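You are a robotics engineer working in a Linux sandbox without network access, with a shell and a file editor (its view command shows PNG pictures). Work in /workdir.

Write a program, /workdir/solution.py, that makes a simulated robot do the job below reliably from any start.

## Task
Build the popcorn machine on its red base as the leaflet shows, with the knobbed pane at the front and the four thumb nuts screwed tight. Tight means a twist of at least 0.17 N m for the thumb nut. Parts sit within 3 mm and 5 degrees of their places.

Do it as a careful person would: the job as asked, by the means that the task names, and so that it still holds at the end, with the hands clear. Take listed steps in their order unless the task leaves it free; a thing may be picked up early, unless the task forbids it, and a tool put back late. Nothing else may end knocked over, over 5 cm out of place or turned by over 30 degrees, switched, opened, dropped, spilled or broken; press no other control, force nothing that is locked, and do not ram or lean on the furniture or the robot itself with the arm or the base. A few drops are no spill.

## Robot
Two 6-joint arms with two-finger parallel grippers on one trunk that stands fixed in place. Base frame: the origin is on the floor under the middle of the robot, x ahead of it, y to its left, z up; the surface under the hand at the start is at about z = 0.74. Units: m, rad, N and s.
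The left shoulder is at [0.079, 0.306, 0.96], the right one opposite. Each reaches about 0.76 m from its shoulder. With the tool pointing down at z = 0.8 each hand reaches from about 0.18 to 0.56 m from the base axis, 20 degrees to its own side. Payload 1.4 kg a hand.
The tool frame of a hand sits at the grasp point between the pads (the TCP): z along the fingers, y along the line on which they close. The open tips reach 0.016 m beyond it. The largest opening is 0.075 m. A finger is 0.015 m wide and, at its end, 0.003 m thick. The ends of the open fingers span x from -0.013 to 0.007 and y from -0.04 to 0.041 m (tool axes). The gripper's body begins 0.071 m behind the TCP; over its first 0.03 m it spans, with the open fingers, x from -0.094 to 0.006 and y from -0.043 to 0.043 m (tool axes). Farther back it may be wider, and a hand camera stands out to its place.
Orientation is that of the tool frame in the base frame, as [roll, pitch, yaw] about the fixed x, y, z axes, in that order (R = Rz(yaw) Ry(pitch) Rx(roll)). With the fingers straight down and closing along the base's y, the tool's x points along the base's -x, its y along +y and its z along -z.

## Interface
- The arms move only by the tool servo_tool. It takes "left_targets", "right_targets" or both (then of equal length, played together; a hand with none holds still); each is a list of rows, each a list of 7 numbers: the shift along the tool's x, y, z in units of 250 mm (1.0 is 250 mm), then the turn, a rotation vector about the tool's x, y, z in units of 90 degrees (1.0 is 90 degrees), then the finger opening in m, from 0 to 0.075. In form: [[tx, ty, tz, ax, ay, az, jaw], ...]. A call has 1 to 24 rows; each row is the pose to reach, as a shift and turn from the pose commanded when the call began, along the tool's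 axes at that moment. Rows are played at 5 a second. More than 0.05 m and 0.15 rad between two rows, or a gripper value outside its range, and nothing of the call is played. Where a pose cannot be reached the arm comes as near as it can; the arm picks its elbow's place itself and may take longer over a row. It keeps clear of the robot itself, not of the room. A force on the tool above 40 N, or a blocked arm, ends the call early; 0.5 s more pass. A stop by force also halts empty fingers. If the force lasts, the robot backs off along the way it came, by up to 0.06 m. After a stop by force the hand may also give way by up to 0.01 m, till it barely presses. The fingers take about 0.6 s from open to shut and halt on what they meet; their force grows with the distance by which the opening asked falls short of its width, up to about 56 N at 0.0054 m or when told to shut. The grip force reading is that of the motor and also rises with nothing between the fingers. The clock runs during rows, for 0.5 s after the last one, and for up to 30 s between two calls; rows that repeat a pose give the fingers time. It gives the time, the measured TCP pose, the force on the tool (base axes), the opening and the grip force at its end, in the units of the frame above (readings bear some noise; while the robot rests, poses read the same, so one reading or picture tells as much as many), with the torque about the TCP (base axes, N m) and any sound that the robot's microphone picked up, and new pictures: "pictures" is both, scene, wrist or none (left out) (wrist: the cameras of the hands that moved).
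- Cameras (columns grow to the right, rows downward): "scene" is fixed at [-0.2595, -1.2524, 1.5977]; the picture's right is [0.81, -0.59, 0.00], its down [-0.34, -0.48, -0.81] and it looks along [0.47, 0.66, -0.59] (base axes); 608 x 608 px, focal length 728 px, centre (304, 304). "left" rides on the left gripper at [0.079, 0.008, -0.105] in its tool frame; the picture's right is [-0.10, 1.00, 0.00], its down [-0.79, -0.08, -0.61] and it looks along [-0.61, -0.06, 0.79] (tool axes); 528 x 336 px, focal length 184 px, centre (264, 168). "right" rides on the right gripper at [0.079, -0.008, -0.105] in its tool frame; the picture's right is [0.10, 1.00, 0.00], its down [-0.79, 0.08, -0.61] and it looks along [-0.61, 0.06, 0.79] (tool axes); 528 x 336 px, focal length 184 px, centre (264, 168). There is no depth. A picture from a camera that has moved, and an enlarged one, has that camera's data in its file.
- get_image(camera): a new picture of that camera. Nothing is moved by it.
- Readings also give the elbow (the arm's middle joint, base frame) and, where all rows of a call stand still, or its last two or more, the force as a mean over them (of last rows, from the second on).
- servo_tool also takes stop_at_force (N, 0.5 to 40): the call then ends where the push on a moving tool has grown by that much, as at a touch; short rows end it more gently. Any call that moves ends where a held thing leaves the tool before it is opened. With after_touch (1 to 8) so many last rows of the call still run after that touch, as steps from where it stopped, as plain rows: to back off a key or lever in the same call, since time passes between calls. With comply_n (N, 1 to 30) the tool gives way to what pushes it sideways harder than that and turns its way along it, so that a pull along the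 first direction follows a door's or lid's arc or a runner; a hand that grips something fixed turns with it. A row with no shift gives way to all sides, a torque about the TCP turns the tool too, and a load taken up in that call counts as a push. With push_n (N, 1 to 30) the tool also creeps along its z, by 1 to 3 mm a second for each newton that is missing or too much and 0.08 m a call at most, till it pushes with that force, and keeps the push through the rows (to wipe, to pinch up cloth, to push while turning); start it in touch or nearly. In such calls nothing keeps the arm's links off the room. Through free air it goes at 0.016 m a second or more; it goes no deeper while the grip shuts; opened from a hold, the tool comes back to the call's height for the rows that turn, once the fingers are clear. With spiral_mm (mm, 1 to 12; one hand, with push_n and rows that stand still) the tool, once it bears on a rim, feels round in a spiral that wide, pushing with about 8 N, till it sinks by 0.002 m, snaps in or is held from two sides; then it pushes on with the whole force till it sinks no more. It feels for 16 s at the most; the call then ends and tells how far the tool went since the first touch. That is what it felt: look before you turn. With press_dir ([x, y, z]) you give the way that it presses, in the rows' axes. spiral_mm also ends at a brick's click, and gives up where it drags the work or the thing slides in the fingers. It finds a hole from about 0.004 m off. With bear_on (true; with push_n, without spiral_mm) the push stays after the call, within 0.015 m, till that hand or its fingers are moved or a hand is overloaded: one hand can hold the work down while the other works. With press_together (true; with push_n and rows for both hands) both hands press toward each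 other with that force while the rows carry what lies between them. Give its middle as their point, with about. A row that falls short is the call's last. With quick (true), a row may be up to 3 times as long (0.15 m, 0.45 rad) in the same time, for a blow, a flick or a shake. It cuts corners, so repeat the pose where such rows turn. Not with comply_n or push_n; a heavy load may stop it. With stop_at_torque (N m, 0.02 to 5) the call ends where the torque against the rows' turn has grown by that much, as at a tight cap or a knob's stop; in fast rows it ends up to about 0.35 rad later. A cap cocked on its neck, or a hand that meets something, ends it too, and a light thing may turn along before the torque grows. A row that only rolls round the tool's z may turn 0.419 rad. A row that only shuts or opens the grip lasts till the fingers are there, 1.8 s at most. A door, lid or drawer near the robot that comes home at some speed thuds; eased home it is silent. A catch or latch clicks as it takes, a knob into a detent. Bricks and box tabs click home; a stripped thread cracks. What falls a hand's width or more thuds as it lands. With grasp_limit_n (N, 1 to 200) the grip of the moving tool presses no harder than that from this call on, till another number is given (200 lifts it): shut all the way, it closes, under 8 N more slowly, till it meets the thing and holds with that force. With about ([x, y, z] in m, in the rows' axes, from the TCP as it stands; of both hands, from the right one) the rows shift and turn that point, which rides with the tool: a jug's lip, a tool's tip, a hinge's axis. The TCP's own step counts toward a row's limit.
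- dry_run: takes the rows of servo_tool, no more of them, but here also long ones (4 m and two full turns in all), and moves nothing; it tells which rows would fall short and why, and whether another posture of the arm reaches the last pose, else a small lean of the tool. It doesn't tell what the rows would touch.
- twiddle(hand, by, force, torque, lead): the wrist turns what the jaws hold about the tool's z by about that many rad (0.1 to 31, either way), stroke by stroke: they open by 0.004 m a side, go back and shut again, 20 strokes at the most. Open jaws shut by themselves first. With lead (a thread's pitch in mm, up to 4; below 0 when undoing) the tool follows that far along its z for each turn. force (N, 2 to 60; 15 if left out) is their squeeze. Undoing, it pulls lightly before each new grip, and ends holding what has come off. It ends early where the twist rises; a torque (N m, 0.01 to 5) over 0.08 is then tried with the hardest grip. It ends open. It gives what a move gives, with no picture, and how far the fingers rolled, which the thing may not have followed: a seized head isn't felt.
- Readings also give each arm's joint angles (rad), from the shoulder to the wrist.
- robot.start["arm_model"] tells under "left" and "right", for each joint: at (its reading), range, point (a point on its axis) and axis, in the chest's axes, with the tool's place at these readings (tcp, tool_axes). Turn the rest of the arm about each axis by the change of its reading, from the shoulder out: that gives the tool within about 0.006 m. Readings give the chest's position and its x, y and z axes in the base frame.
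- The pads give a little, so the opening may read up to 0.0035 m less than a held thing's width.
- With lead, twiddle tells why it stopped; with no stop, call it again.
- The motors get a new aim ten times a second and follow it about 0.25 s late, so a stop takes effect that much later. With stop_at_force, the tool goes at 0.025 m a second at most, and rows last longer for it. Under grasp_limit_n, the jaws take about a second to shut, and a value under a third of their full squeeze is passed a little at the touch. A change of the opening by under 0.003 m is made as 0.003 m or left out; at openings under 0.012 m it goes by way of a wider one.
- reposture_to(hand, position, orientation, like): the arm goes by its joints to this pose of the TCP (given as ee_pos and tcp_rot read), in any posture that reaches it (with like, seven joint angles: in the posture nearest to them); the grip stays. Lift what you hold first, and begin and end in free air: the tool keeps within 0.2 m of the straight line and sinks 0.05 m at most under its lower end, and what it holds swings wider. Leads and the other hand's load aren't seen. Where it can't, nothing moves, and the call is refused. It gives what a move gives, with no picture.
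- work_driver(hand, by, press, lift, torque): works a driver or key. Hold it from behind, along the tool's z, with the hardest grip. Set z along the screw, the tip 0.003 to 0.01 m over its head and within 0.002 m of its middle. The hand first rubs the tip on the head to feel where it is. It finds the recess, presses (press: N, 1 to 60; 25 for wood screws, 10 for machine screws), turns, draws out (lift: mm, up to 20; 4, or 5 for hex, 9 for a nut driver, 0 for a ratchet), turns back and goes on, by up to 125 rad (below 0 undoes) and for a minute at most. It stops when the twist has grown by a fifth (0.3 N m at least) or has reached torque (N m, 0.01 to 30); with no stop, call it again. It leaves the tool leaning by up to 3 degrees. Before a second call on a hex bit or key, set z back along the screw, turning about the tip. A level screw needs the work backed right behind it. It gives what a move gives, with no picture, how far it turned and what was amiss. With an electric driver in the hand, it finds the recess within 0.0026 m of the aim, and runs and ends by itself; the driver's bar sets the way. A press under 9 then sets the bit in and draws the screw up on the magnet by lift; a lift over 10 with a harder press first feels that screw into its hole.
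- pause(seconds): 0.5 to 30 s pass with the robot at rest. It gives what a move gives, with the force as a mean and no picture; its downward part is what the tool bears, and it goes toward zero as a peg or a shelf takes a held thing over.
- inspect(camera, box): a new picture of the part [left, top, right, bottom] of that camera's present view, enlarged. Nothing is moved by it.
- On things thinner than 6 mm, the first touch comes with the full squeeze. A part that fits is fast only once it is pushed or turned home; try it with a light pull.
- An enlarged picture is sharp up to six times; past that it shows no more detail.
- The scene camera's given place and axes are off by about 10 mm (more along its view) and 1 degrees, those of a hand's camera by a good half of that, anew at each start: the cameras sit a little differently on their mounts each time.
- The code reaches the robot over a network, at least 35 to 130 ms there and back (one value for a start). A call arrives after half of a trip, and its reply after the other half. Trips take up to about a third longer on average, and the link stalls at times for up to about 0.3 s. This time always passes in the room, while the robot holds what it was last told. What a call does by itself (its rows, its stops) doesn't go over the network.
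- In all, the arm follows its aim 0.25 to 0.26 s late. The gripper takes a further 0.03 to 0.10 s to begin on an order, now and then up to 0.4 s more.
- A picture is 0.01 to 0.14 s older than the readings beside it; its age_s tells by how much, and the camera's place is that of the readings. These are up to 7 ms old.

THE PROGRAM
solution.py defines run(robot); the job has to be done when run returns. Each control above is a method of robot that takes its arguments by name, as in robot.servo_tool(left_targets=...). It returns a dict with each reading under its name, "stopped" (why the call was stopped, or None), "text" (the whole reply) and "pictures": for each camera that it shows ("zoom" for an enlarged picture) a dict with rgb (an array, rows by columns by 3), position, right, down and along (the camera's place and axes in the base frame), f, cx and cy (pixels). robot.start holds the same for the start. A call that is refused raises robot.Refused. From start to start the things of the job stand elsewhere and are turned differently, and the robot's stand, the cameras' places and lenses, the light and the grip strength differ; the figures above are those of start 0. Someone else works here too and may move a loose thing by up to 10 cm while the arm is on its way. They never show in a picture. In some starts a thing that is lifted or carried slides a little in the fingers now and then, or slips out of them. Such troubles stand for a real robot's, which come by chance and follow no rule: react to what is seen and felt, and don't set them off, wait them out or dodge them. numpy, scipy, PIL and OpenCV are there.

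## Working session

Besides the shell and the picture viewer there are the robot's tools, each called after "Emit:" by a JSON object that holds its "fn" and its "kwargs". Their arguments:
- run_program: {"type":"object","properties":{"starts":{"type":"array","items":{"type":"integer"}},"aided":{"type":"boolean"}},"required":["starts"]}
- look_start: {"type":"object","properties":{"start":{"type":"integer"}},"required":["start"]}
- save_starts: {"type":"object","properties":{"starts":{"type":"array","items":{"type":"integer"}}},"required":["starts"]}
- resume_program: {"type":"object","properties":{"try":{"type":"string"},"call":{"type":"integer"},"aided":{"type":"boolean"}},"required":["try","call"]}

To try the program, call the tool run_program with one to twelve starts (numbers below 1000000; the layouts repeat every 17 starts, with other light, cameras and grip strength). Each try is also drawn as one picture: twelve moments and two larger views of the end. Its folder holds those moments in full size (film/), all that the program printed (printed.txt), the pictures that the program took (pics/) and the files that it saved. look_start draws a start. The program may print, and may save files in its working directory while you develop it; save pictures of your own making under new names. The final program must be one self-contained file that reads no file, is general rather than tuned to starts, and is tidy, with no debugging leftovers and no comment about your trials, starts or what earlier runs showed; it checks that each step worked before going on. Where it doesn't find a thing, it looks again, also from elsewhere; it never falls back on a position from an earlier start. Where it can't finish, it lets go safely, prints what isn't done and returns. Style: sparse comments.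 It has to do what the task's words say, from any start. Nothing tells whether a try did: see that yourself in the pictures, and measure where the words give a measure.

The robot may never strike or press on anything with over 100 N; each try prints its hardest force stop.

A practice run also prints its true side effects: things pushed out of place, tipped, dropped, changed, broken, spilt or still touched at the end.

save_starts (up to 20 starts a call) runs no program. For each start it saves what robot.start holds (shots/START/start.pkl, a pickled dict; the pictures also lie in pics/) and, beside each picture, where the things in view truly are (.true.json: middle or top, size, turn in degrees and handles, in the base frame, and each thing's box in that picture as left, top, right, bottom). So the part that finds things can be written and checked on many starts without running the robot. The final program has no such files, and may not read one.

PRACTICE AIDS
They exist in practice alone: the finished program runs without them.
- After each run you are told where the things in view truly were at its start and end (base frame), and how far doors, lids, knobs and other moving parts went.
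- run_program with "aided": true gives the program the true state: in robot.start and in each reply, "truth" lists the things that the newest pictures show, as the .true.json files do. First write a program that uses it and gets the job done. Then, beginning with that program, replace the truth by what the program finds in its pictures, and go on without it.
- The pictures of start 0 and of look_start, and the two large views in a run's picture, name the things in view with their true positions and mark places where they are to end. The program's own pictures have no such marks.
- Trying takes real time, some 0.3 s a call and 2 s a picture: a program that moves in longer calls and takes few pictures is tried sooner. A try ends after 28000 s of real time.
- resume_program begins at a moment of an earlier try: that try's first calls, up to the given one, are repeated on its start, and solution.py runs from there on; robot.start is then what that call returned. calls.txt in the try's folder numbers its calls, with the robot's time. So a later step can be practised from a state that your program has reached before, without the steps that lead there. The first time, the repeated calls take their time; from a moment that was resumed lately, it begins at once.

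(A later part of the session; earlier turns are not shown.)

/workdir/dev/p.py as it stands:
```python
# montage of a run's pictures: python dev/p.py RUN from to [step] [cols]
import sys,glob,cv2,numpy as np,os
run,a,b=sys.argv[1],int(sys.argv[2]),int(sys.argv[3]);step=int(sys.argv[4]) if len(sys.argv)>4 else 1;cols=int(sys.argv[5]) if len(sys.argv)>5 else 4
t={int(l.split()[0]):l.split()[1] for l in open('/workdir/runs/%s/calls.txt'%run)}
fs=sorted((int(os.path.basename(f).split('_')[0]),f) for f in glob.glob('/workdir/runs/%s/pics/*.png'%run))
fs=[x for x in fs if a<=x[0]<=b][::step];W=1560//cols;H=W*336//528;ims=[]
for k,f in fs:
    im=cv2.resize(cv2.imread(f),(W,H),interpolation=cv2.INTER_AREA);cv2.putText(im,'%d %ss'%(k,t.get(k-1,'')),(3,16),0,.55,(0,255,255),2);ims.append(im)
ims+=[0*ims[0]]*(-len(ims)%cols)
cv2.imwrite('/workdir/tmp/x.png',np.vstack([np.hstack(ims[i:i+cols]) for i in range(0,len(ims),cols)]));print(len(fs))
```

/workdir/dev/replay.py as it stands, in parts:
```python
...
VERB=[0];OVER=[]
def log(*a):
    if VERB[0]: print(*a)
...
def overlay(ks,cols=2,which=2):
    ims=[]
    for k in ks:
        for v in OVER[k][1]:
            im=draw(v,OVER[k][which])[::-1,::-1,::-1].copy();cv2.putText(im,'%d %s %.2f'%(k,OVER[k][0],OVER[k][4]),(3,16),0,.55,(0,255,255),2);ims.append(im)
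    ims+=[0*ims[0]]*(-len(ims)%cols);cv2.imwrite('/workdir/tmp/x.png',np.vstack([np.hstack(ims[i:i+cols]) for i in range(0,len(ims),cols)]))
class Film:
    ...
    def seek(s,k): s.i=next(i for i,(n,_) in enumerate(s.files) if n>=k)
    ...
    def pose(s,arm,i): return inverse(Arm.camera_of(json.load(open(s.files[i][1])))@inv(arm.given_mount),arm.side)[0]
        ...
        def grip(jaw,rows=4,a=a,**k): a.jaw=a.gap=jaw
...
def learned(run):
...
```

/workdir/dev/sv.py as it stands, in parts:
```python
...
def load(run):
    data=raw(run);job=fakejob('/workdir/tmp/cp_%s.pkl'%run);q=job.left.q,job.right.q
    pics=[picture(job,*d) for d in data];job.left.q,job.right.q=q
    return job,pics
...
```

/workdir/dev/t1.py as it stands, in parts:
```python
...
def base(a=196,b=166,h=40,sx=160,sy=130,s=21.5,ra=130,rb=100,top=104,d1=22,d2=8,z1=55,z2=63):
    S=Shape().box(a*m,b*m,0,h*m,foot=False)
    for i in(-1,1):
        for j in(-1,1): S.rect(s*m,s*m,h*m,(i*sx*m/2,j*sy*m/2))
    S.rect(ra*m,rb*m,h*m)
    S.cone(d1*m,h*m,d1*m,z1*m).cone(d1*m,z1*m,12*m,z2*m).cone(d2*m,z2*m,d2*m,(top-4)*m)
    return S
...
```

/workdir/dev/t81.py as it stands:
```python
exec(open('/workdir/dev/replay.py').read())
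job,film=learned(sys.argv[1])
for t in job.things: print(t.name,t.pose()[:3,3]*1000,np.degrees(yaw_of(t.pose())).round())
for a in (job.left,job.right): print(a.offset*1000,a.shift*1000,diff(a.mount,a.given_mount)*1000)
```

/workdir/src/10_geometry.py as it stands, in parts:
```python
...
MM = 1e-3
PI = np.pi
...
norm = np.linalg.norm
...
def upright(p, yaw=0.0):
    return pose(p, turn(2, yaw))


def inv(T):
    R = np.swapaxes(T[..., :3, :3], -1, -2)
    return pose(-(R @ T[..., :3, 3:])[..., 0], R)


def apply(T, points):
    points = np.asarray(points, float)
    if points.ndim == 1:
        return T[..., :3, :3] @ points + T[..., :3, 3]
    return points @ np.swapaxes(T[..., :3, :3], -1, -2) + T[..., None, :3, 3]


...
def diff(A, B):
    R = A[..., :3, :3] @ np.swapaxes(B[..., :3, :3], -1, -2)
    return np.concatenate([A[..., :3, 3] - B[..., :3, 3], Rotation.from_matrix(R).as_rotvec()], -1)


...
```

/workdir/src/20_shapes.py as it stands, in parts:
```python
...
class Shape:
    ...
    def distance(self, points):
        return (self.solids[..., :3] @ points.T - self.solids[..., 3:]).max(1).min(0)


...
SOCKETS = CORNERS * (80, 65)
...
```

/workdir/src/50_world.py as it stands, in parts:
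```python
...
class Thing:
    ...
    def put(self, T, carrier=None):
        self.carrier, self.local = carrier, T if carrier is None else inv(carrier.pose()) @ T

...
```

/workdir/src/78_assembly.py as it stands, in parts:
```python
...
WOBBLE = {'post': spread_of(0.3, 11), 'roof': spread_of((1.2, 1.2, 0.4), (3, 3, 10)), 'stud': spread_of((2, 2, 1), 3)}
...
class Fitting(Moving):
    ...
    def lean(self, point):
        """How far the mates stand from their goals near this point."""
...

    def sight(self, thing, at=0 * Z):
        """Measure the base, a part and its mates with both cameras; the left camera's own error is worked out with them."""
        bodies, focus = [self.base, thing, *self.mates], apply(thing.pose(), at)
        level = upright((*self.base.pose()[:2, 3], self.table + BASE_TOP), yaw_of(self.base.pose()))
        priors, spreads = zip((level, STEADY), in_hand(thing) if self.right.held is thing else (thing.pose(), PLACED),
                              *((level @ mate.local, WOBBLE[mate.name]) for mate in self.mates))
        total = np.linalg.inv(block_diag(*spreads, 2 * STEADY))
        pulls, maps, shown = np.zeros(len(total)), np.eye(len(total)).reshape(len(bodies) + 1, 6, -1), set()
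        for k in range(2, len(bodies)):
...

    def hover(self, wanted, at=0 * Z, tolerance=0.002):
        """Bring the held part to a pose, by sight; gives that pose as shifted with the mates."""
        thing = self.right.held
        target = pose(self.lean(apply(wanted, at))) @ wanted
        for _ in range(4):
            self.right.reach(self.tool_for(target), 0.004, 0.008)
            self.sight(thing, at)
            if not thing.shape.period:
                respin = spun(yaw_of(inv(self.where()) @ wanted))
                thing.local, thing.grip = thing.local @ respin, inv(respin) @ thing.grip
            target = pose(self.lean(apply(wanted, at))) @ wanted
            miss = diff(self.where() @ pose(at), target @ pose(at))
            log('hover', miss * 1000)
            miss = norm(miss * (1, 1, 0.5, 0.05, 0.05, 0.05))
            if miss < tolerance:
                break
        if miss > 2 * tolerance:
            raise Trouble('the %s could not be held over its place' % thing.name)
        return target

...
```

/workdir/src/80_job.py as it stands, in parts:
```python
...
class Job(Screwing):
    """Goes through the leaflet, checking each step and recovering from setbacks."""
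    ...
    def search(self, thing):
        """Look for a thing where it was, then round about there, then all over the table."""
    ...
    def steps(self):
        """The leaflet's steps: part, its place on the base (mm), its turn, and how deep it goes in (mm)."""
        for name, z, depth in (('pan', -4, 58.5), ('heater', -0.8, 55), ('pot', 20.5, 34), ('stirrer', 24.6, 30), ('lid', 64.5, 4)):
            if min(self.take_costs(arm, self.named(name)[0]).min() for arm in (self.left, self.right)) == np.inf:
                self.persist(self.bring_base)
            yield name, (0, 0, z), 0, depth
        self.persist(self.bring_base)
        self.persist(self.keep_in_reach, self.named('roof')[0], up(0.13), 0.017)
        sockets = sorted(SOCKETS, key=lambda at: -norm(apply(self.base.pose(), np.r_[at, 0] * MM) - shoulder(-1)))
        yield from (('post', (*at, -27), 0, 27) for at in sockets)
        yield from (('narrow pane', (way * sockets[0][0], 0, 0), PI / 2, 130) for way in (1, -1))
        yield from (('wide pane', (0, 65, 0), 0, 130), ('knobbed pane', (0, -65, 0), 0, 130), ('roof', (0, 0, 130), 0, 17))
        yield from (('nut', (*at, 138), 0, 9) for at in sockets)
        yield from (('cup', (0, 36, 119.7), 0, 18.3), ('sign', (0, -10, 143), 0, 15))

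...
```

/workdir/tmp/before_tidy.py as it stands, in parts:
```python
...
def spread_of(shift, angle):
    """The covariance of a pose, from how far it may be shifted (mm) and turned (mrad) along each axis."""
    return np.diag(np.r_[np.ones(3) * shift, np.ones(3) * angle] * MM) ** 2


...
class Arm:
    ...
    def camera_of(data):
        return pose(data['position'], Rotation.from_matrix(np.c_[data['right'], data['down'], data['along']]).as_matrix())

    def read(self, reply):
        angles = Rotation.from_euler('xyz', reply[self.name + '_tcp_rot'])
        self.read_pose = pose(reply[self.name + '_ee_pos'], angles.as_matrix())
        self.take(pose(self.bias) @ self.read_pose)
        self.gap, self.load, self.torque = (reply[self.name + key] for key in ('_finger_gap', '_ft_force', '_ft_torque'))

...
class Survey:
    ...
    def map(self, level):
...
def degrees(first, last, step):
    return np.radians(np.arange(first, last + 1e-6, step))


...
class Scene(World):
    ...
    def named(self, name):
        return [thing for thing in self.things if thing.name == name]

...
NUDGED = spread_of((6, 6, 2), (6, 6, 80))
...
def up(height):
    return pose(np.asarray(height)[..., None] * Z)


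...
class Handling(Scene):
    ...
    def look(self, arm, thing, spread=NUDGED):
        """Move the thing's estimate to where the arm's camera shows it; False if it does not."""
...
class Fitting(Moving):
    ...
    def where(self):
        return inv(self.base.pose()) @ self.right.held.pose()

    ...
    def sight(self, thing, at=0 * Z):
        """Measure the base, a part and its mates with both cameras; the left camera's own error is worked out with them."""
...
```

```bash
cd /workdir && cat > dev/t82.py <<'E'
exec(open('/workdir/dev/replay.py').read())
job,film=learned('037_start101');VERB[0]=1;R,L=job.right,job.left
job.base.put(upright((.330,-.430,.7888),np.radians(-75)))
for n,z in (('pan',-4),('heater',-.8),('pot',20.5),('stirrer',24.6),('lid',64.5)):
    t=job.named(n)[0];t.carrier,t.local,t.fitted=job.base,up(z*MM),True
for t,at in zip(job.named('post'),SOCKETS): t.carrier,t.fitted=job.base,True;t.local=t.goal=pose(np.r_[at,-27]*MM)
job.named('roof')[0].put(upright((.447,-.678,.74),np.radians(-54)));job.named('cup')[0].put(upright((.563,-.299,.74)))
film.seek(790);R.gap=.03;L.gap=.02;job.look(R,job.base,4*NUDGED);print(job.base.pose()[:3,3]*1000)
pane=job.named('narrow pane')[0];goal=upright((.08,0,0),PI/2)
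job.mates=[t for t in job.named('post') if t.goal[0,3]>0]
film.seek(834);R.q=film.pose(R,film.i);R.gap=.0005;L.gap=.021
T=inv(job.base.pose())@R.pose();print('tool in pane at goal',(inv(goal)@T)[:3,3]*1000,(inv(goal)@T)[:3,2]*100)
G=pane.kind.grips;want=inv(up(.13+.055)@goal)@T
k=norm(diff(G,want)*(1,1,1,.1,.1,.1),axis=1).argmin();print(G[k][:3,3]*1000,np.degrees(np.arccos(-G[k][2,2])),diff(G[k],want)*1000)
pane.grip,pane.carrier,pane.local,R.held=G[k],R,inv(G[k]),pane
def do(k,at):
    film.seek(k);R.q=film.pose(R,film.i);L.q=film.pose(L,film.i+2);print('--',k)
    try: job.sight(pane,at)
    except Lost as e: print(e)
    print('   corner',apply(job.where(),at)*1000,'roll',(job.where()[0,2]*1000).round(),'base',job.base.pose()[:3,3]*1000)
h=.059*X
for k,at in((834,0*h),(840,0*h),(845,-h),(852,-h),(861,h),(866,h),(883,-h),(890,-h),(895,-h),(903,-h),(910,-h),(915,-h),(920,-h),(931,-h),(941,h),(948,h)): do(k,at)
pickle.dump(None,open('/dev/null','wb'));overlay([int(a) for a in sys.argv[1:]],4) if sys.argv[1:] else 0
E
python dev/t82.py
```

```text
     fit 0 base/r 0.78 0.99 [-0.5 -0.  -0.5 -0.8  1.8  9.5]
[ 329.5 -430.   788.3]
tool in pane at goal [-16.2  -1.7 295.7] [ 75.4   0.7 -65.7]
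[-15.7   0.  119. ] 50.0 [  0.6   1.7   8.3 -12.2 -18.4   1.8]
-- 834
     fit 1 base/r 0.00 0.50 [ 2.   0.8  1.3 -4.9 -1.  -0.8]
     fit 2 post/r 0.72 0.63 [ 1.2 -3.4 -1.8 -9.3 -1.3  3.2]
     fit 3 post/r 0.00 0.50 [  3.9   1.1  -3.7 -19.3  -1.1 -23.3]
     fit 4 base/l 0.71 0.98 [ 3.1  4.7 10.4  3.  -8.6 10.2]
     fit 5 post/l 0.46 0.26 [ 6.2 -1.6  4.7 -1.4  1.8 -2.9]
     fit 6 post/l 0.49 0.35 [-0.5  0.4  0.3  2.7 -0.1  0.7]
     fit 7 narrow pane/l 0.38 0.12 [-10.2  -1.6   2.2   4.2 -12.4  -0.1]
   sight [ 2.  -2.7 -2.4  0.2 -0.4  0.2] [-7.9 -2.1  0.8  3.2 -9.1 -1.3] [ 3.6 -0.4  6.7  1.  -2.  -0.2]
   leans [array([-1.1,  0.7]), array([0.6, 0. ])]
   corner [ 77.1 -12.1 179.6] roll 13.0 base [ 331.5 -432.8  785.9]
-- 840
     fit 8 base/r 0.00 0.50 [-8.8  1.9 -1.1  1.5 -0.5 -5.8]
     fit 9 post/r 0.76 0.34 [-0.6 -1.2 -1.9 -6.5 -4.7  0.5]
     fit 10 post/r 0.00 0.50 [ 2.8  0.1 -2.8 -8.7 12.2 -5. ]
     fit 11 base/l 0.69 0.98 [ 3.9  1.2 10.2  0.9  0.6 -1.5]
     fit 12 post/l 0.51 0.24 [ 5.  -2.6  4.  -2.1  6.1 -5.5]
     fit 13 post/l 0.78 0.35 [-1.1 -0.3  2.6 27.1  8.1  8.6]
     fit 14 narrow pane/l 0.64 0.24 [13.3  4.   0.3  6.1 -9.9  1.9]
   sight [-1.8 -1.8  2.2  0.   1.9  0.5] [ 11.5   3.3   1.2   4.3 -13.5   3.2] [ 6.3  0.5  5.4 -1.7  9.4  2. ]
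   leans [array([-2.8, -0. ]), array([ 2.7, -1.4])]
   corner [ 77.7  -0.6 141.5] roll 10.0 base [ 329.6 -434.6  788.1]
-- 845
     fit 15 base/r 0.00 0.50 [  0.4  -3.9  -3.7  -1.1  -2.6 -14.4]
     fit 16 post/r 0.74 0.54 [ 0.5 -0.9 -1.4 -3.5 -0.2 -0.2]
     fit 17 post/r 0.00 0.50 [ -1.   -1.3   0.1  10.6 -11.7  -5.7]
     fit 18 base/l 0.74 0.98 [3.9 5.5 9.6 1.1 0.9 1. ]
     fit 19 post/l 0.47 0.26 [ 3.7  1.7  6.  -8.8 14.3 -0.1]
     fit 20 post/l 0.77 0.35 [-1.5  1.6  2.1  7.  10.5  2.4]
     fit 21 narrow pane/l 0.62 0.28 [ 1.  -0.2 -0.9 -1.5  5.9 -0. ]
   sight [ 0.4 -1.2 -1.1 -0.1 -0.6  0.1] [ 0.7 -0.1 -0.8 -2.2  5.3 -2.4] [5.5 0.9 7.  0.1 4.3 0.9]
   leans [array([-3.7,  1.6]), array([ 3.4, -1. ])]
   corner [ 81.2 -59.7 134.2] roll -17.0 base [ 330.  -435.8  787. ]
-- 852
     fit 22 base/r 0.00 0.50 [  4.   -1.2 -10.9  -1.9   0.8   0.3]
     fit 23 post/r 0.68 0.60 [-0.3  1.2 -2.1 -2.1 -0.6  1.2]
     fit 24 post/r 0.00 0.50 [ -0.1   0.8  -0.   -9.1   7.6 -21.7]
     fit 25 base/l 0.70 0.98 [ 4.6  4.5 10.2  0.9  0.6  0.2]
     fit 26 post/l 0.43 0.22 [ 6.6 -0.8  2.6  0.5 -2.6  5.8]
     fit 27 post/l 0.61 0.36 [-1.   1.5  5.7  4.9 29.4 12.5]
     fit 28 narrow pane/l 0.63 0.25 [-0.2 -0.5  0.9  0.4 -1.9 -0.5]
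   sight [ 0.8  1.4 -0.2  0.7  1.1  1.1] [-0.1 -0.   0.8  0.4 -1.7 -0.3] [5.3 0.  6.9 0.6 5.3 1.7]
   leans [array([-4.3,  0.7]), array([5. , 1.7])]
   corner [ 81.8 -55.7 132.7] roll -11.0 base [ 330.8 -434.4  786.8]
-- 861
     fit 29 base/r 0.00 0.50 [ 1.4 -4.2 -6.3  4.  -1.  -7.7]
     fit 30 post/r 0.74 0.44 [ 1.6  1.5 -1.5  4.9 10.9 -2. ]
     fit 31 post/r 0.00 0.50 [-2.5 -1.2 -0.1 10.4 12.7 -8.6]
     fit 32 base/l 0.70 0.98 [-0.9 -0.2 -0.4 -0.4  0.1 -0.8]
     fit 33 post/l 0.49 0.24 [  3.3  -2.7   4.6 -10.4  18.3   1.3]
     fit 34 post/l 0.51 0.31 [ -0.3   0.6  -0.1   0.8 -12.3  -0.2]
     fit 35 narrow pane/l 0.67 0.33 [ 2.   0.3  0.8 -1.9  4.3  0.6]
   sight [-0.3  0.9  0.5  0.5 -2.7 -0.9] [ 1.5  0.4  0.9 -1.6  3.9  0.6] [ 3.4 -0.3  4.9 -0.4  2.5 -1.6]
   leans [array([-3.2,  4.8]), array([ 4.6, -0.1])]
   corner [ 73.8  59.8 128.9] roll 8.0 base [ 330.5 -433.5  787.3]
-- 866
     fit 36 base/r 0.00 0.50 [-6.2 -2.8  4.1 -2.9  3.8 11.7]
     fit 37 post/r 0.78 0.33 [-0.6 -0.4 -2.6 -0.8 -2.1 -0.5]
     fit 38 post/r 0.00 0.50 [ -2.8   0.5   1.3   5.2 -12.1  -7.9]
     fit 39 base/l 0.64 0.98 [ 0.6  0.2 -0.9  0.  -0.3 -0.1]
     fit 40 post/l 0.41 0.19 [ 2.9 -1.9  4.5 -6.5 -7.5 -3. ]
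     fit 41 post/l 0.47 0.31 [ 0.7 -1.5  0.1 -0.7 14.3 -0.3]
     fit 42 narrow pane/l 0.65 0.33 [1.8 1.1 1.8 0.5 1.1 1.3]
   sight [-0.3 -0.4 -1.1 -0.2 -0.5 -0.3] [1.7 0.9 1.8 1.4 1.  1. ] [ 3.2 -2.1  2.9  0.1  1.4 -0.3]
   leans [array([-3.6,  4.2]), array([5.1, 1.7])]
   corner [ 75.3  63.4 132.9] roll 5.0 base [ 330.2 -433.9  786.2]
-- 883
     fit 43 base/r 0.00 0.50 [-2.4  2.6  3.7 -0.3 -2.9 -3.4]
     fit 44 post/r 0.68 0.59 [-0.6  0.4 -3.2  1.  -3.7  3.1]
     fit 45 post/r 0.00 0.50 [-1.4 -0.4  0.5 -6.2 -6.7 13.3]
     fit 46 base/l 0.67 0.98 [ 2.8 -4.2  0.6 -2.9 -0.3 -1.2]
     fit 47 post/l 0.41 0.20 [ 1.7 -0.7  2.7  1.  11.8 -3. ]
     fit 48 post/l 0.56 0.25 [  2.5  -5.8   0.7 -12.   19.7   4.1]
     fit 49 narrow pane/l 0.62 0.19 [-4.9 -0.9 -0.6 -3.8 18.9 -0.5]
   sight [-0.2  0.1 -0.8 -0.4  2.3  1.1] [-4.2 -1.3 -0.8 -4.4 19.3 -2. ] [ 4.1 -2.3  3.9 -1.   4.   1.1]
   leans [array([-4.1,  4.1]), array([5.7, 5. ])]
   corner [ 83.8 -52.6 136.9] roll -6.0 base [ 329.9 -433.8  785.4]
-- 890
     fit 50 base/r 0.00 0.50 [-0.8  2.9  1.2 -2.3  1.4 -2.8]
     fit 51 post/r 0.67 0.83 [ 0.2 -1.1 -2.5  2.2 -0.2 -1.5]
     fit 52 post/r 0.00 0.50 [ -1.4   0.8  -0.1  11.1 -16.7  36.9]
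     fit 53 base/l 0.70 0.97 [ 0.1  0.  -0.4 -0.  -0.  -0. ]
     fit 54 post/l 0.38 0.23 [-0.4  3.5 -2.9  9.2 14.1 14.7]
     fit 55 post/l 0.00 0.32 [  2.8  -5.    1.5   3.8 -31.6  -4.9]
     fit 56 narrow pane/l 0.63 0.25 [ 4.5 -2.6  3.6 -3.7  1.9 -0.9]
   sight [ 0.4 -0.9  0.4  0.3 -1.3 -0. ] [ 3.   0.3  3.6 -4.5 -0.6  0.2] [ 1.2  1.5 -0.1 -0.   4.6  1.6]
   leans [array([-3.8,  5.2]), array([5.7, 5. ])]
   corner [ 87.4 -49.6 136.6] roll -15.0 base [ 330.3 -434.7  785.8]
-- 895
     fit 57 base/r 0.00 0.50 [-3.2 -2.2  2.8 -6.1  7.6  5.3]
     fit 58 post/r 0.60 0.54 [-0.2 -0.6 -0.2 -0.4 -1.1 -3.5]
     fit 59 post/r 0.00 0.50 [ -4.3  -0.1   2.7  -4.3 -39.1  -0.2]
     fit 60 base/l 0.77 1.00 [ 5.6  1.6  8.9  0.8 -0.5 -0.4]
     fit 61 post/l 0.43 0.21 [ 3.   0.4  0.9  0.5 -1.7  0.6]
     fit 62 post/l 0.55 0.37 [  0.7  -0.6   1.3   3.8 -40.    2.2]
     fit 63 narrow pane/l 0.61 0.29 [-0.2 -0.2 -3.3 -2.5 10.7 -0.1]
   sight [-0.3 -0.7  2.8 -0.2 -3.9 -0.2] [-0.6  0.2 -3.   0.2 11.1 -0.1] [ 2.7  0.1  2.2 -0.1 -5.1  1. ]
   leans [array([-4. ,  5.5]), array([ 5.1, -0.1])]
   corner [ 84.3 -52.1 128.9] roll -6.0 base [ 330.  -435.4  788.6]
-- 903
     fit 64 base/r 0.00 0.50 [ 2.5  2.8  6.   4.6 -3.6  3.5]
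     fit 65 post/r 0.77 0.55 [-0.1 -1.  -2.9 -3.4 -1.4  2. ]
     fit 66 post/r 0.00 0.50 [ -1.4   0.9  -1.1  24.5 -10.9   1. ]
     fit 67 base/l 0.74 0.98 [ 1.8  0.5  0.4  0.1 -0.4  0. ]
     fit 68 post/l 0.51 0.26 [ 5.  -6.2  3.6 12.8  0.1 -6.2]
     fit 69 post/l 0.64 0.28 [ 1.  -0.3  0.9 21.5 -4.9  2.9]
     fit 70 narrow pane/l 0.59 0.18 [-1.1  0.4 -3.8  2.6 -2.4  0.1]
   sight [ 0.1 -1.  -2.4  0.   2.6  0.5] [-0.9  0.1 -3.6  2.3 -2.1  0.4] [ 3.9 -1.2  5.7  0.2 -2.2  0.1]
   leans [array([-4.6,  4.8]), array([ 5.4, -0.8])]
   corner [ 78.1 -56.6 126.4] roll 12.0 base [ 330.2 -436.4  786.2]
-- 910
     fit 71 base/r 0.00 0.50 [-3.   8.6 -2.4 11.   5.7 -3.7]
     fit 72 post/r 0.71 0.61 [-0.5 -0.  -2.3  0.6 -0.7  1.1]
     fit 73 post/r 0.00 0.50 [ -1.   -1.3  -0.6 -23.4  -4.8  -2.3]
     fit 74 base/l 0.75 0.98 [ 5.   6.4 10.6  1.3  1.1  0.5]
     fit 75 post/l 0.51 0.25 [  8.3  -2.2   7.2  22.5 -17.7  -2.3]
     fit 76 post/l 0.73 0.25 [-1.8  2.1  1.4  3.4  7.5  0.1]
     fit 77 narrow pane/l 0.62 0.21 [-1.  -0.3 -2.3  0.7  1.1 -0.3]
   sight [ 0.3  0.3  0.6  0.7 -0.1  0.4] [-1.  -0.5 -2.2 -1.3  0.8 -0.5] [ 4.   0.5  8.1  2.6 -2.6  0.4]
   leans [array([-4.5,  3.4]), array([ 5.9, -0.5])]
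   corner [ 79.  -56.4 127.6] roll 11.0 base [ 330.5 -436.1  786.8]
-- 915
     fit 78 base/r 0.00 0.50 [ 1.9  2.1  1.3 -5.3  0.8 -0.3]
     fit 79 post/r 0.76 0.53 [-0.3 -0.5 -1.9  0.5 -1.8  0.9]
     fit 80 post/r 0.00 0.50 [-1.7 -0.7 -0.9  3.3 16.5 -8. ]
     fit 81 base/l 0.74 0.99 [ 1.4  0.4 -0.3  0.  -0.3 -0. ]
     fit 82 post/l 0.39 0.20 [ 1.7  0.8  1.5  3.8 10.4 -3.6]
     fit 83 post/l 0.61 0.28 [  2.1  -1.8   3.    6.1   1.2 -12.8]
     fit 84 narrow pane/l 0.62 0.26 [ 0.3  0.2  3.8  2.7 -6.9 -0.1]
   sight [ 0.2 -0.6 -0.3 -0.8  1.4  0.4] [ 0.6  0.2  3.5  1.8 -7.   0.3] [ 3.9 -0.5  4.4 -0.9  2.6  0.7]
   leans [array([-4.8,  3.8]), array([ 6.3, -0.5])]
   corner [ 78.7 -56.9 131.1] roll 6.0 base [ 330.7 -436.8  786.5]
-- 920
     fit 85 base/r 0.00 0.50 [ 3.5 -4.1 -1.4  2.8  1.4  3.7]
     fit 86 post/r 0.73 0.63 [ 0.1 -0.3 -2.7  0.7 -2.4 -0.7]
     fit 87 post/r 0.00 0.50 [-1.  -1.   0.8 20.6  8.8 -1.3]
     fit 88 base/l 0.71 0.98 [ 1.4  0.7  0.2  0.1 -0.3  0.1]
     fit 89 post/l 0.44 0.19 [  2.8  -1.1   3.8  -7.1  -1.9 -25.1]
     fit 90 post/l 0.61 0.28 [ 1.3 -2.3  1.3  3.8  3.  -6.1]
     fit 91 narrow pane/l 0.61 0.24 [ 0.2  0.3 -0.1  1.1  1.3  0.1]
   sight [-0.2 -0.5 -0.4  0.2 -0.3  0.1] [ 0.2  0.1 -0.1  0.4  1.   0. ] [ 3.9  0.   4.7 -0.1  1.6  0.3]
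   leans [array([-5.,  4.]), array([ 6.6, -0.2])]
   corner [ 79.2 -56.2 133.3] roll 1.0 base [ 330.5 -437.3  786.1]
-- 931
     fit 92 base/r 0.00 0.50 [ 7.8  1.  -2.9 -7.  -1.   6.7]
     fit 93 post/r 0.67 0.83 [-0.9  1.7 -1.4 -0.2 -1.6 -0.5]
     fit 94 post/r 0.00 0.50 [ 1.4  3.4 -1.3 20.1 13.6 -3.9]
     fit 95 base/l 0.75 0.98 [5.2 5.8 9.8 1.1 0.8 0.9]
     fit 96 post/l 0.48 0.21 [ 8.3 -4.6  1.7  8.  -8.9 13.1]
     fit 97 post/l 0.66 0.32 [-0.8  1.4  0.5 -0.6  0.4  1.3]
     fit 98 narrow pane/l 0.63 0.19 [-1.2 -0.9  1.3 -1.3  3.5 -0.6]
   sight [ 0.2  2.2  1.   0.2 -1.9  0.4] [-1.  -0.6  1.2 -2.9  3.1 -0.8] [ 3.8  0.3  3.3  1.6 -1.9  0.9]
   leans [array([-5. ,  3.1]), array([ 6.3, -0.2])]
   corner [ 85.3 -52.8 133.3] roll -3.0 base [ 330.7 -435.1  787.1]
-- 941
     fit 99 base/r 0.00 0.50 [ 3.9  4.6 -1.9 -0.3 -9.2  7. ]
     fit 100 post/r 0.71 0.53 [ 0.4  2.3 -1.6  7.3  5.8 -2.7]
     fit 101 post/r 0.00 0.50 [  0.2  -0.9  -0.6  -9.  -13.7  -6.8]
     fit 102 base/l 0.72 0.98 [ 4.   3.4  9.5  0.2  1.6 -0.4]
     fit 103 post/l 0.52 0.23 [ 4.3 -3.8  4.6 -2.3  7.5 -4.5]
     fit 104 post/l 0.57 0.38 [-0.3  0.5  0.  -0.1 -3.1 -0.5]
     fit 105 narrow pane/l 0.68 0.38 [ 0.2  0.  -1.5  0.9 -3.   0.2]
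   sight [-0.1  2.   0.2  0.4  1.4 -0.2] [-0.   0.2 -1.4  1.3 -2.8  0.9] [ 4.  -2.   5.2 -0.5  0.5 -0.8]
   leans [array([-3.9,  4.5]), array([ 6.2, -0.5])]
   corner [ 83.6  62.3 133.5] roll -20.0 base [ 330.6 -433.1  787.3]
-- 948
     fit 106 base/r 0.00 0.50 [ 5.3  5.7 -2.1 -0.1 -1.6 -6.9]
     fit 107 post/r 0.71 0.55 [-0.5  1.3 -2.4  5.7 -0.6 -2.3]
     fit 108 post/r 0.00 0.50 [  1.9   0.1   0.3 -19.4 -21.7  -3.5]
     fit 109 base/l 0.69 0.98 [ 4.2  2.9 11.3  8.1 -3.2  9.7]
     fit 110 post/l 0.53 0.22 [ 5.7 -5.1  4.5 17.9 -1.7 -5.7]
     fit 111 post/l 0.59 0.36 [ 0.2 -0.4 -0.1  0.   2.1 -0.8]
     fit 112 narrow pane/l 0.65 0.38 [ 0.5  0.4 -0.1 -0.6  2.2  0.7]
   sight [-0.3  1.2 -0.6  0.3 -1.1 -0.1] [ 0.4  0.1 -0.1 -0.6  2.   0.4] [ 3.9 -3.5  5.4  0.1 -1.1 -0.4]
   leans [array([-3.3,  3.4]), array([ 6.3, -0.2])]
   corner [ 83.7  63.7 133.8] roll -17.0 base [ 330.3 -431.9  786.8]
```

```bash
cd /workdir && python dev/t82.py 2 4 5 6 16 18 19 20 21 > /dev/null; python - <<'E'
import cv2
im=cv2.imread('/workdir/tmp/x.png');print(im.shape)
E
```

```text
(1680, 2112, 3)
```

View /workdir/tmp/x.png

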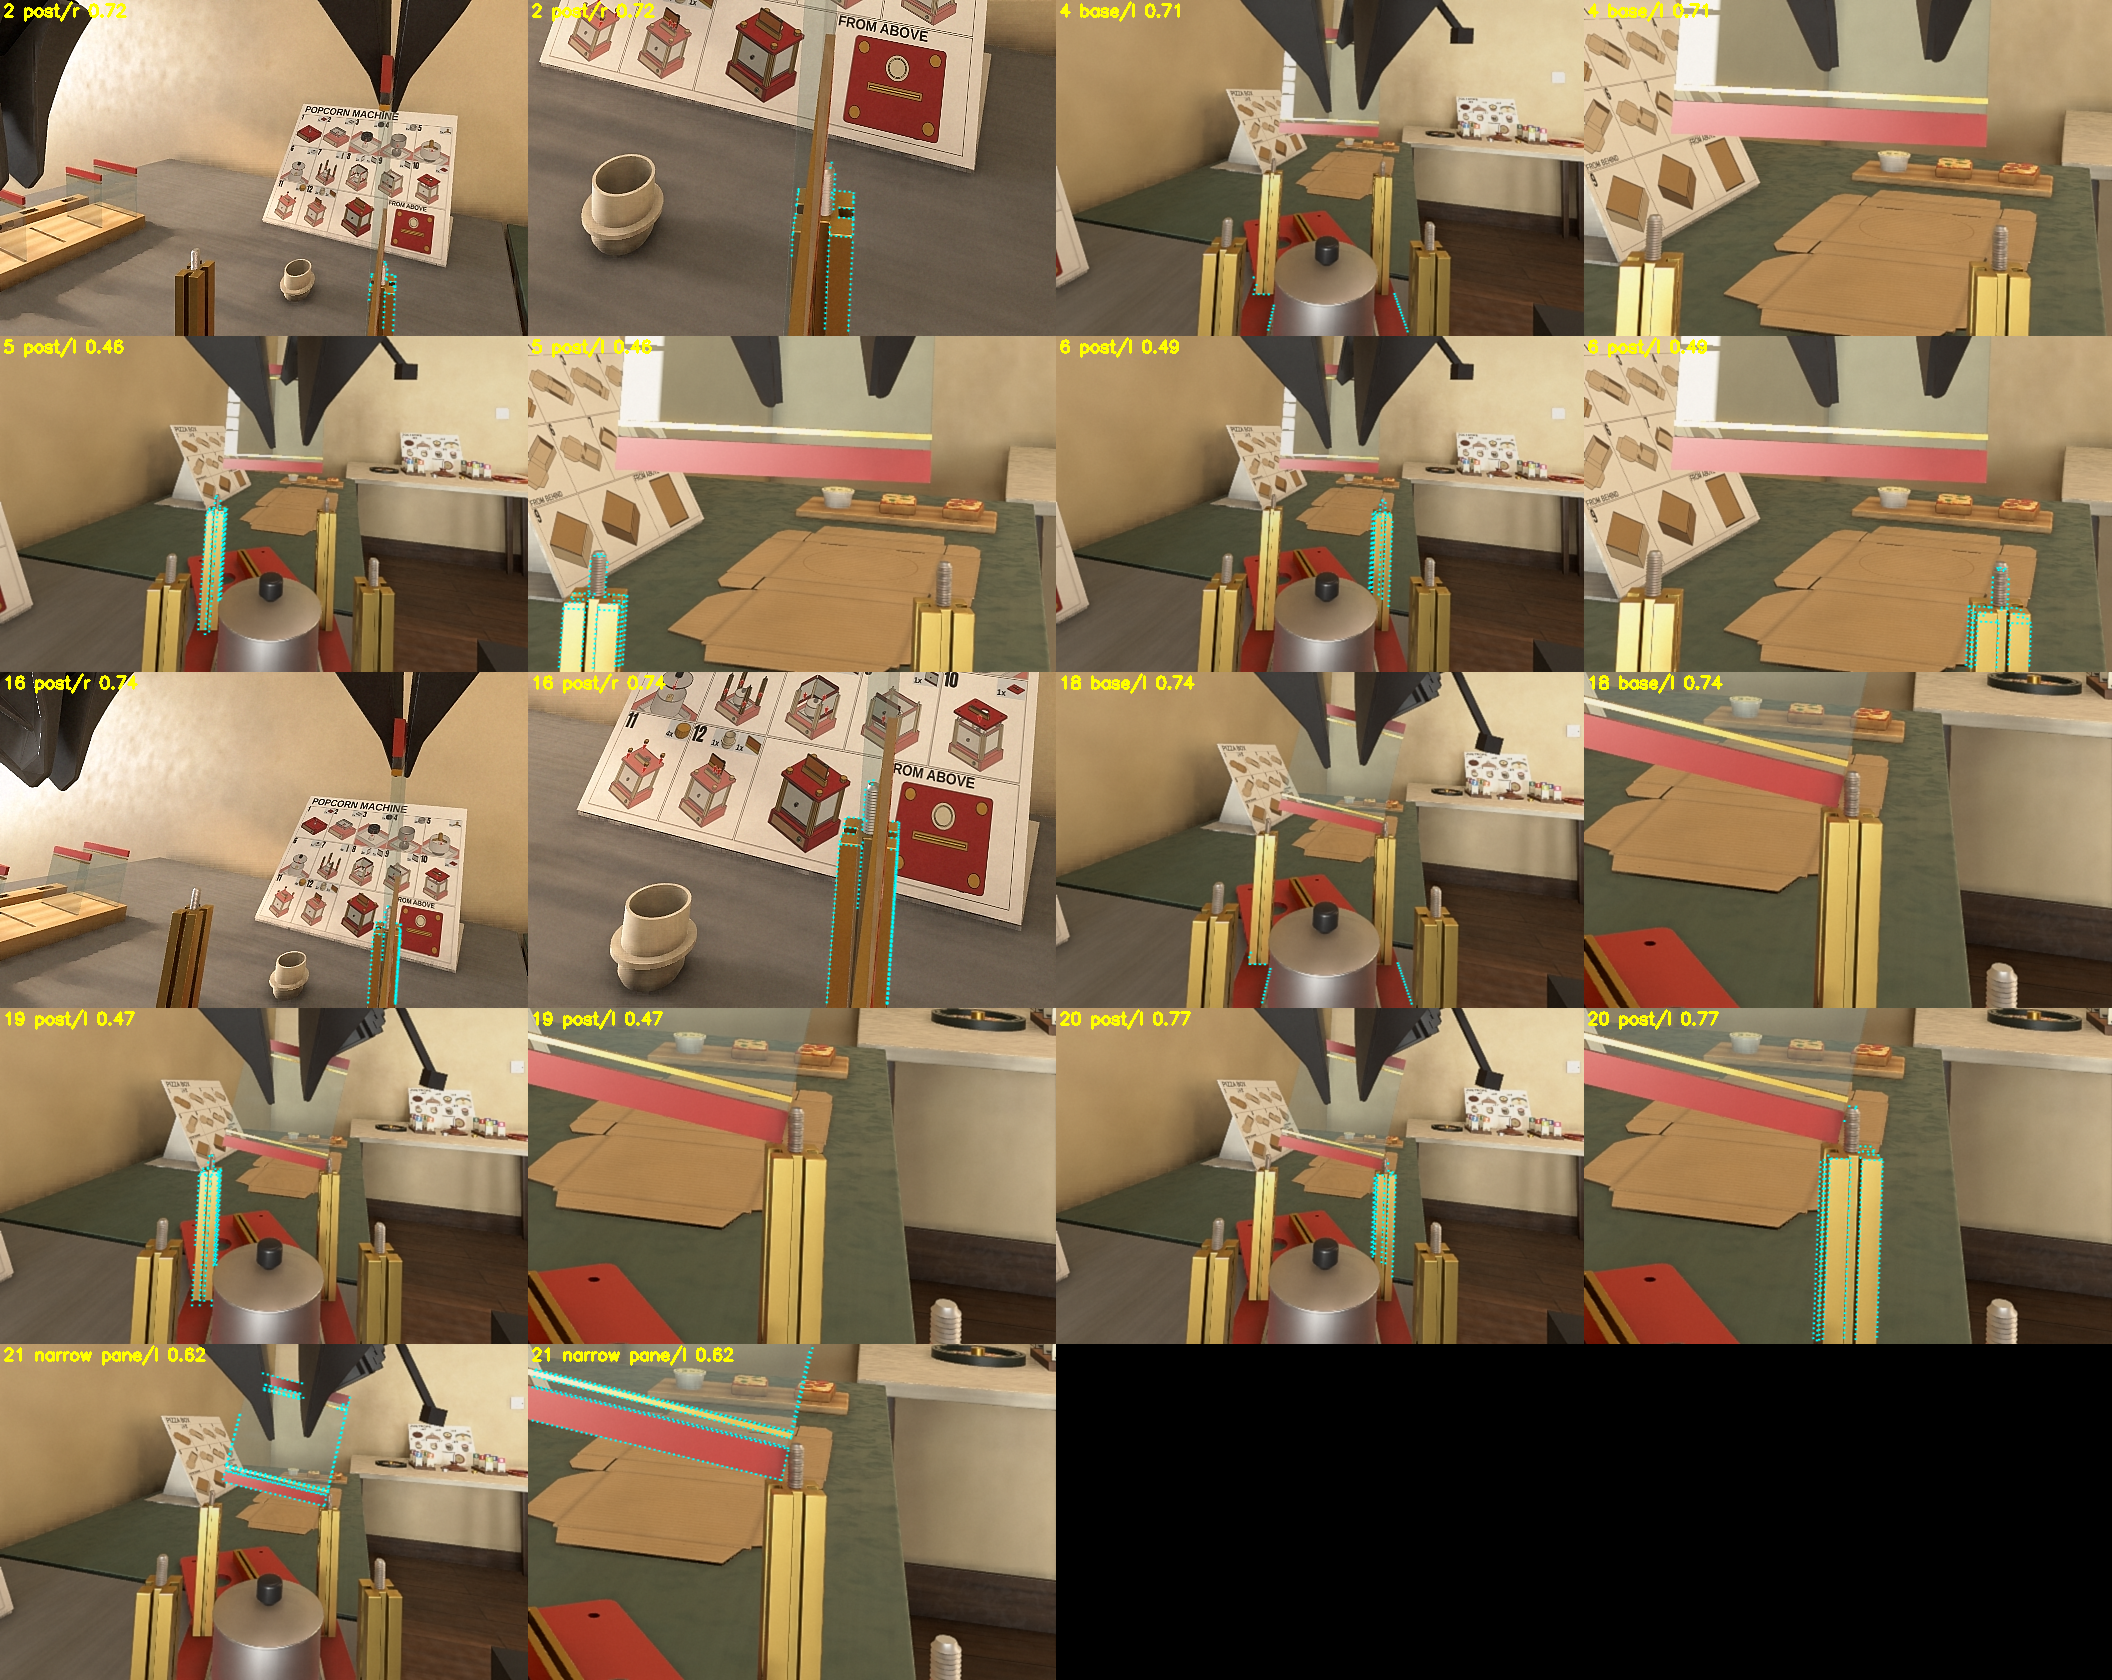

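```bash
cd /workdir && cat > dev/t83.py <<'E'
import re,glob,sys,numpy as np
np.set_printoptions(precision=1,suppress=True,linewidth=200)
for d in sorted(glob.glob('/workdir/runs/036*')):
    step=0;out={};cnt={}
    for l in open(d+'/log.txt'):
        m=re.search(r'STEP (\d+)',l)
        if m: step=int(m[1])
        if 9<=step<=13:
            c=cnt.setdefault(step,[0,0,0])
            if ' leans ' in l:
                v=np.array(re.findall(r'-?\d+\.\d*',l.split('leans')[1]),float).reshape(-1,2);out.setdefault(step,[]).append(np.linalg.norm(v,axis=1).max())
            c[0]+=' slot ' in l;c[1]+='TROUBLE' in l
    print(d[-2:],' | '.join('%d: n%d first %.1f max %.1f slots %d tr %d'%(s,len(v),v[0],max(v),*cnt[s][:2]) for s,v in out.items()))
E
python dev/t83.py
```

```text
39 9: n6 first 2.0 max 2.2 slots 1 tr 0 | 10: n8 first 1.2 max 2.2 slots 1 tr 0 | 11: n16 first 2.2 max 5.9 slots 4 tr 0 | 12: n7 first 0.6 max 6.8 slots 1 tr 0 | 13: n4 first 2.8 max 3.0 slots 0 tr 1
42 9: n6 first 0.9 max 1.7 slots 1 tr 0 | 10: n5 first 0.5 max 1.3 slots 1 tr 0 | 11: n5 first 1.1 max 1.4 slots 1 tr 0 | 12: n5 first 0.4 max 1.2 slots 1 tr 0 | 13: n5 first 1.1 max 1.7 slots 0 tr 0
48 9: n5 first 1.1 max 1.1 slots 1 tr 0 | 10: n5 first 0.6 max 2.2 slots 1 tr 0 | 11: n7 first 1.6 max 2.1 slots 1 tr 0 | 12: n6 first 2.1 max 2.6 slots 1 tr 0 | 13: n7 first 1.9 max 1.9 slots 0 tr 0
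50 9: n9 first 0.4 max 2.6 slots 3 tr 0 | 10: n5 first 1.1 max 2.6 slots 1 tr 0 | 11: n7 first 1.3 max 2.1 slots 1 tr 0 | 12: n6 first 1.1 max 2.4 slots 1 tr 0 | 13: n3 first 3.1 max 3.8 slots 0 tr 0
55 9: n6 first 0.6 max 0.9 slots 1 tr 0 | 10: n7 first 0.3 max 1.4 slots 1 tr 1 | 11: n5 first 0.9 max 2.6 slots 1 tr 0 | 12: n5 first 1.3 max 1.3 slots 1 tr 0 | 13: n3 first 1.8 max 1.8 slots 0 tr 0
57 9: n9 first 0.5 max 1.3 slots 1 tr 0 | 10: n6 first 0.6 max 1.6 slots 1 tr 0 | 11: n6 first 1.7 max 3.0 slots 2 tr 0 | 12: n5 first 1.8 max 1.8 slots 1 tr 0 | 13: n4 first 3.5 max 3.5 slots 0 tr 0
60 9: n7 first 1.4 max 1.6 slots 1 tr 0 | 10: n6 first 0.9 max 1.6 slots 1 tr 0 | 11: n7 first 0.4 max 1.6 slots 2 tr 0 | 12: n5 first 1.0 max 2.5 slots 1 tr 0 | 13: n4 first 2.5 max 3.8 slots 0 tr 0
61 9: n7 first 0.8 max 0.9 slots 1 tr 1 | 10: n8 first 0.4 max 1.7 slots 1 tr 0 | 11: n6 first 1.1 max 1.5 slots 1 tr 2 | 12: n7 first 0.9 max 2.4 slots 1 tr 0 | 13: n3 first 1.4 max 4.0 slots 0 tr 0
64 9: n6 first 0.6 max 1.7 slots 1 tr 0 | 10: n8 first 0.7 max 3.6 slots 1 tr 0 | 11: n7 first 1.7 max 3.0 slots 2 tr 0 | 12: n9 first 2.0 max 3.4 slots 4 tr 0 | 13: n4 first 1.7 max 1.7 slots 0 tr 0
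66 9: n8 first 0.6 max 1.1 slots 1 tr 0 | 10: n8 first 0.6 max 5.9 slots 2 tr 0 | 11: n25 first 1.2 max 4.0 slots 4 tr 2 | 12: n6 first 1.1 max 1.5 slots 1 tr 0 | 13: n4 first 1.3 max 2.1 slots 0 tr 0
68 9: n6 first 0.4 max 0.5 slots 1 tr 0 | 10: n7 first 0.9 max 1.9 slots 1 tr 0 | 11: n14 first 5.5 max 10.1 slots 5 tr 1 | 12: n6 first 1.6 max 1.6 slots 1 tr 0 | 13: n3 first 1.2 max 1.8 slots 0 tr 0
70 9: n7 first 0.9 max 2.0 slots 1 tr 0 | 10: n6 first 1.0 max 2.4 slots 1 tr 0 | 11: n6 first 2.5 max 6.0 slots 1 tr 0 | 12: n5 first 1.5 max 1.5 slots 1 tr 0 | 13: n4 first 2.8 max 2.8 slots 0 tr 0
```

Emit:
{"fn": "save_starts", "kwargs": {"starts": [100,102,103,104,105,106,107,108,109,110]}}

```text
shots/100: start.pkl, pics/000_scene.true.json, pics/000_right.true.json, pics/000_left.true.json
shots/102: start.pkl, pics/000_scene.true.json, pics/000_right.true.json, pics/000_left.true.json
shots/103: start.pkl, pics/000_scene.true.json, pics/000_right.true.json, pics/000_left.true.json
shots/104: start.pkl, pics/000_scene.true.json, pics/000_right.true.json, pics/000_left.true.json
shots/105: start.pkl, pics/000_scene.true.json, pics/000_right.true.json, pics/000_left.true.json
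shots/106: start.pkl, pics/000_scene.true.json, pics/000_right.true.json, pics/000_left.true.json
shots/107: start.pkl, pics/000_scene.true.json, pics/000_right.true.json, pics/000_left.true.json
shots/108: start.pkl, pics/000_scene.true.json, pics/000_right.true.json, pics/000_left.true.json
shots/109: start.pkl, pics/000_scene.true.json, pics/000_right.true.json, pics/000_left.true.json
shots/110: start.pkl, pics/000_scene.true.json, pics/000_right.true.json, pics/000_left.true.json
```

```bash
cd /workdir; time (for k in 100 102 103 104 105 106 107 108 109 110; do echo $k; done | xargs -P2 -I{} sh -c 'python dev/t81.py 037_start{} > tmp/l{}.txt 2>&1'); for k in 100 102 103 104 105 106 107 108 109 110; do head -1 tmp/l$k.txt; wc -l < tmp/l$k.txt; done
```

```text
base [ 470.5 -205.6  788. ] -98.0
26
base [ 475.5 -228.9  788.4] -90.0
26
base [ 481.  -116.9  788.6] 149.0
26
base [ 427.  -212.1  788.5] -91.0
26
base [ 394.7 -185.6  788.6] -86.0
26
base [ 506.2 -160.8  788.5] -96.0
26
base [ 533.8 -126.8  787.9] -82.0
26
base [ 519.2 -104.1  788.4] -92.0
26
base [ 575.5 -171.3  788.1] -109.0
26
base [ 464.4 -156.7  788.8] -96.0
26
real	4m8.455s
user	8m1.583s
sys	0m7.808s
```

```bash
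cd /workdir && cat > dev/t84.py <<'E'
# replays the pane sights of run 037: python dev/t84.py VARIANT start...
exec(open('/workdir/dev/replay.py').read())
import textwrap
END={100:(.420,-.370,-147),101:(.332,-.427,-75),102:(.421,-.351,-143),103:(.400,-.150,160),104:(.398,-.320,-137),105:(.399,-.309,-135),106:(.386,-.234,-120),107:(.418,-.191,-119),108:(.384,-.391,-151),109:(.411,-.430,-61),110:(.383,-.395,-149)}
def patch(*subs):
    s=open('/workdir/src/78_assembly.py').read();i=s.index('    def sight');s=textwrap.dedent(s[i:s.index('    def hover',i)])
    for a,b in subs: assert a in s,a;s=s.replace(a,b)
    exec(s,globals());Job.sight=sight
exec(open('/workdir/dev/variants.py').read())
VERB[0]=int(os.environ.get('V',0))
SL=[('narrow pane',upright((.08,0,0),PI/2)),('narrow pane',upright((-.08,0,0),PI/2)),('wide pane',upright((0,.065,0))),('knobbed pane',upright((0,-.065,0)))]
rows=[]
for st in map(int,sys.argv[2:]):
    job,film=learned('037_start%d'%st);R,L=job.right,job.left;x,y,yaw=END[st]
    job.base.put(upright((x,y,job.table+.05),np.radians(yaw)))
    job.things=[t for t in job.things if t.name not in('roof','cup','nut')]
    for n,z in (('pan',-4),('heater',-.8),('pot',20.5),('stirrer',24.6),('lid',64.5)):
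        t=job.named(n)[0];t.carrier,t.local,t.fitted=job.base,up(z*MM),True
    for t,at in zip(job.named('post'),SOCKETS): t.carrier,t.fitted=job.base,True;t.local=t.goal=pose(np.r_[at,-27]*MM)
    P=[np.array(json.load(open(f))['position']) for _,f in film.files];same=lambda i,j:norm(P[i]-P[j])<.003
    sights=[i for i in range(len(P)-3) if same(i,i+1) and same(i+2,i+3) and not same(i+1,i+2) and film.files[i+3][0]-film.files[i][0]==3 and film.files[i][0]>300]
    sights=[i for i in sights if i-2 not in sights or i-4 in sights]
    def slot(i):
        T=inv(job.base.pose())@R.pose(film.pose(R,i))
        for s,(n,G) in enumerate(SL):
            U=inv(G)@T
            if abs(U[1,1])>.985 and abs(U[1,3])<.016 and .19<U[2,3]<.33 and abs(U[0,3])<.095: return s,U
        return None,None
    held=[(i,*slot(i)) for i in sights];first=next(k for k,h in enumerate(held) if h[1] is not None and h[2][2,3]>.235)
    R.gap=.03;L.gap=.03;film.i=held[first-1][0];job.look(R,job.base,4*NUDGED);now=None;pane=None
    for i,s,U in held[first:]:
        if s is None: continue
        if s!=now:
            if U[2,3]<.21: continue
            if pane is not None: pane.carrier,pane.local,pane.fitted=job.base,SL[now][1],True
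            cand=[t for t in job.named(SL[s][0]) if not t.fitted]
            if not cand: break
            pane=cand[0];now=s;goal=SL[s][1];last=-99
            job.mates=[m for m in job.named('post') if m.distance(apply(job.base.pose()@goal,pane.shape.hull)).min()<.011]
        R.q=film.pose(R,i);L.q=film.pose(L,i+2);R.gap=.0008
        if film.files[i][0]-last>45:
            G=pane.kind.grips;k=min((norm(diff(G,up(-.13-h)@U)*(1,1,.7,.1,.1,.1),axis=1).min(),norm(diff(G,up(-.13-h)@U)*(1,1,.7,.1,.1,.1),axis=1).argmin()) for h in(.055,.04,.025))[1]
            pane.grip,pane.carrier,pane.local,R.held=G[k],R,inv(G[k]),pane
        last=film.files[i][0];half=pane.shape.hull[:,0].max();ends=apply(inv(goal)@job.where(),np.array([half*X,-half*X]));low=ends[:,2].argmin()
        tilt=abs(ends[0,2]-ends[1,2]);lodged=ends[low,2]<.128 and tilt<.017;at=0*X if tilt<.004 else half*X*(1-2*low)*(-1 if lodged else 1)
        film.i=i;log('--',last)
        try: job.sight(pane,at)
        except Lost as e: print(st,s,last,e);continue
        ends=apply(job.where(),np.array([half*X,-half*X]));rel=np.array([apply(inv(goal),e-job.lean(e)) for e in ends])*1000
        leans=np.array([job.lean(apply(m.goal,.16*Z))@goal[:3,:3] for m in job.mates])*1000
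        lodged=rel[low,2]<127 and tilt<.017
        rows.append((st,s,last,lodged,rel[low,1],abs(rel[low,0])-half*1000,*abs(leans[:,:2]).max(0),np.degrees(np.arccos(-pane.grip[2,2]))))
        log('   ',st,s,last,'lodged' if lodged else '',rel[low],rel[1-low],leans[:,:2].ravel())
        del OVER[:-300]
pickle.dump(rows,open('/workdir/tmp/v_%s_%s.pkl'%(sys.argv[1],sys.argv[2]),'wb'))
E
cat > dev/variants.py <<'E'
GOAL=('level @ mate.local, WOBBLE',"level @ (mate.goal if mate.name == 'post' else mate.local), WOBBLE")
v=sys.argv[1]
if v=='goal': patch(GOAL)
if v=='goal7': patch(GOAL);WOBBLE['post']=spread_of(.3,7)
E
cat > dev/t85.py <<'E'
import pickle,glob,sys,numpy as np
np.set_printoptions(precision=1,suppress=True,linewidth=220)
for v in sys.argv[1:]:
    r=np.array(sum((pickle.load(open(f,'rb')) for f in sorted(glob.glob('/workdir/tmp/v_%s_1*.pkl'%v))),[]),float);l=r[r[:,3]>0];g=l[l[:,0]!=101]
    print(v,len(r),len(l),'lateral rms %.2f'%np.sqrt((g[:,4]**2).mean()),np.percentile(abs(g[:,4]),(50,90,100)),'along',g[:,5].mean().round(2),g[:,5].std().round(2),'leans along',np.percentile(r[:,6],(50,90,100)),'across',np.percentile(r[:,7],(50,90,100)))
    print('   101:',l[l[:,0]==101][:,4],'tilts',np.unique(r[:,8].round(),return_counts=True))
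E
cat > dev/var.sh <<'E'
cd /workdir; for v in "$@"; do OMP_NUM_THREADS=1 python dev/t84.py $v 100 101 102 103 > tmp/a.txt 2>&1 & OMP_NUM_THREADS=1 python dev/t84.py $v 104 105 106 107 108 109 110 > tmp/b.txt 2>&1; wait; cat tmp/a.txt tmp/b.txt | tail -12; done; python dev/t85.py "$@"
E
time bash dev/var.sh now goal
```

```text
Still running in the background as job /tmp/bash_jobs.1000/54f6c86de3b5 (pid 8623).
```

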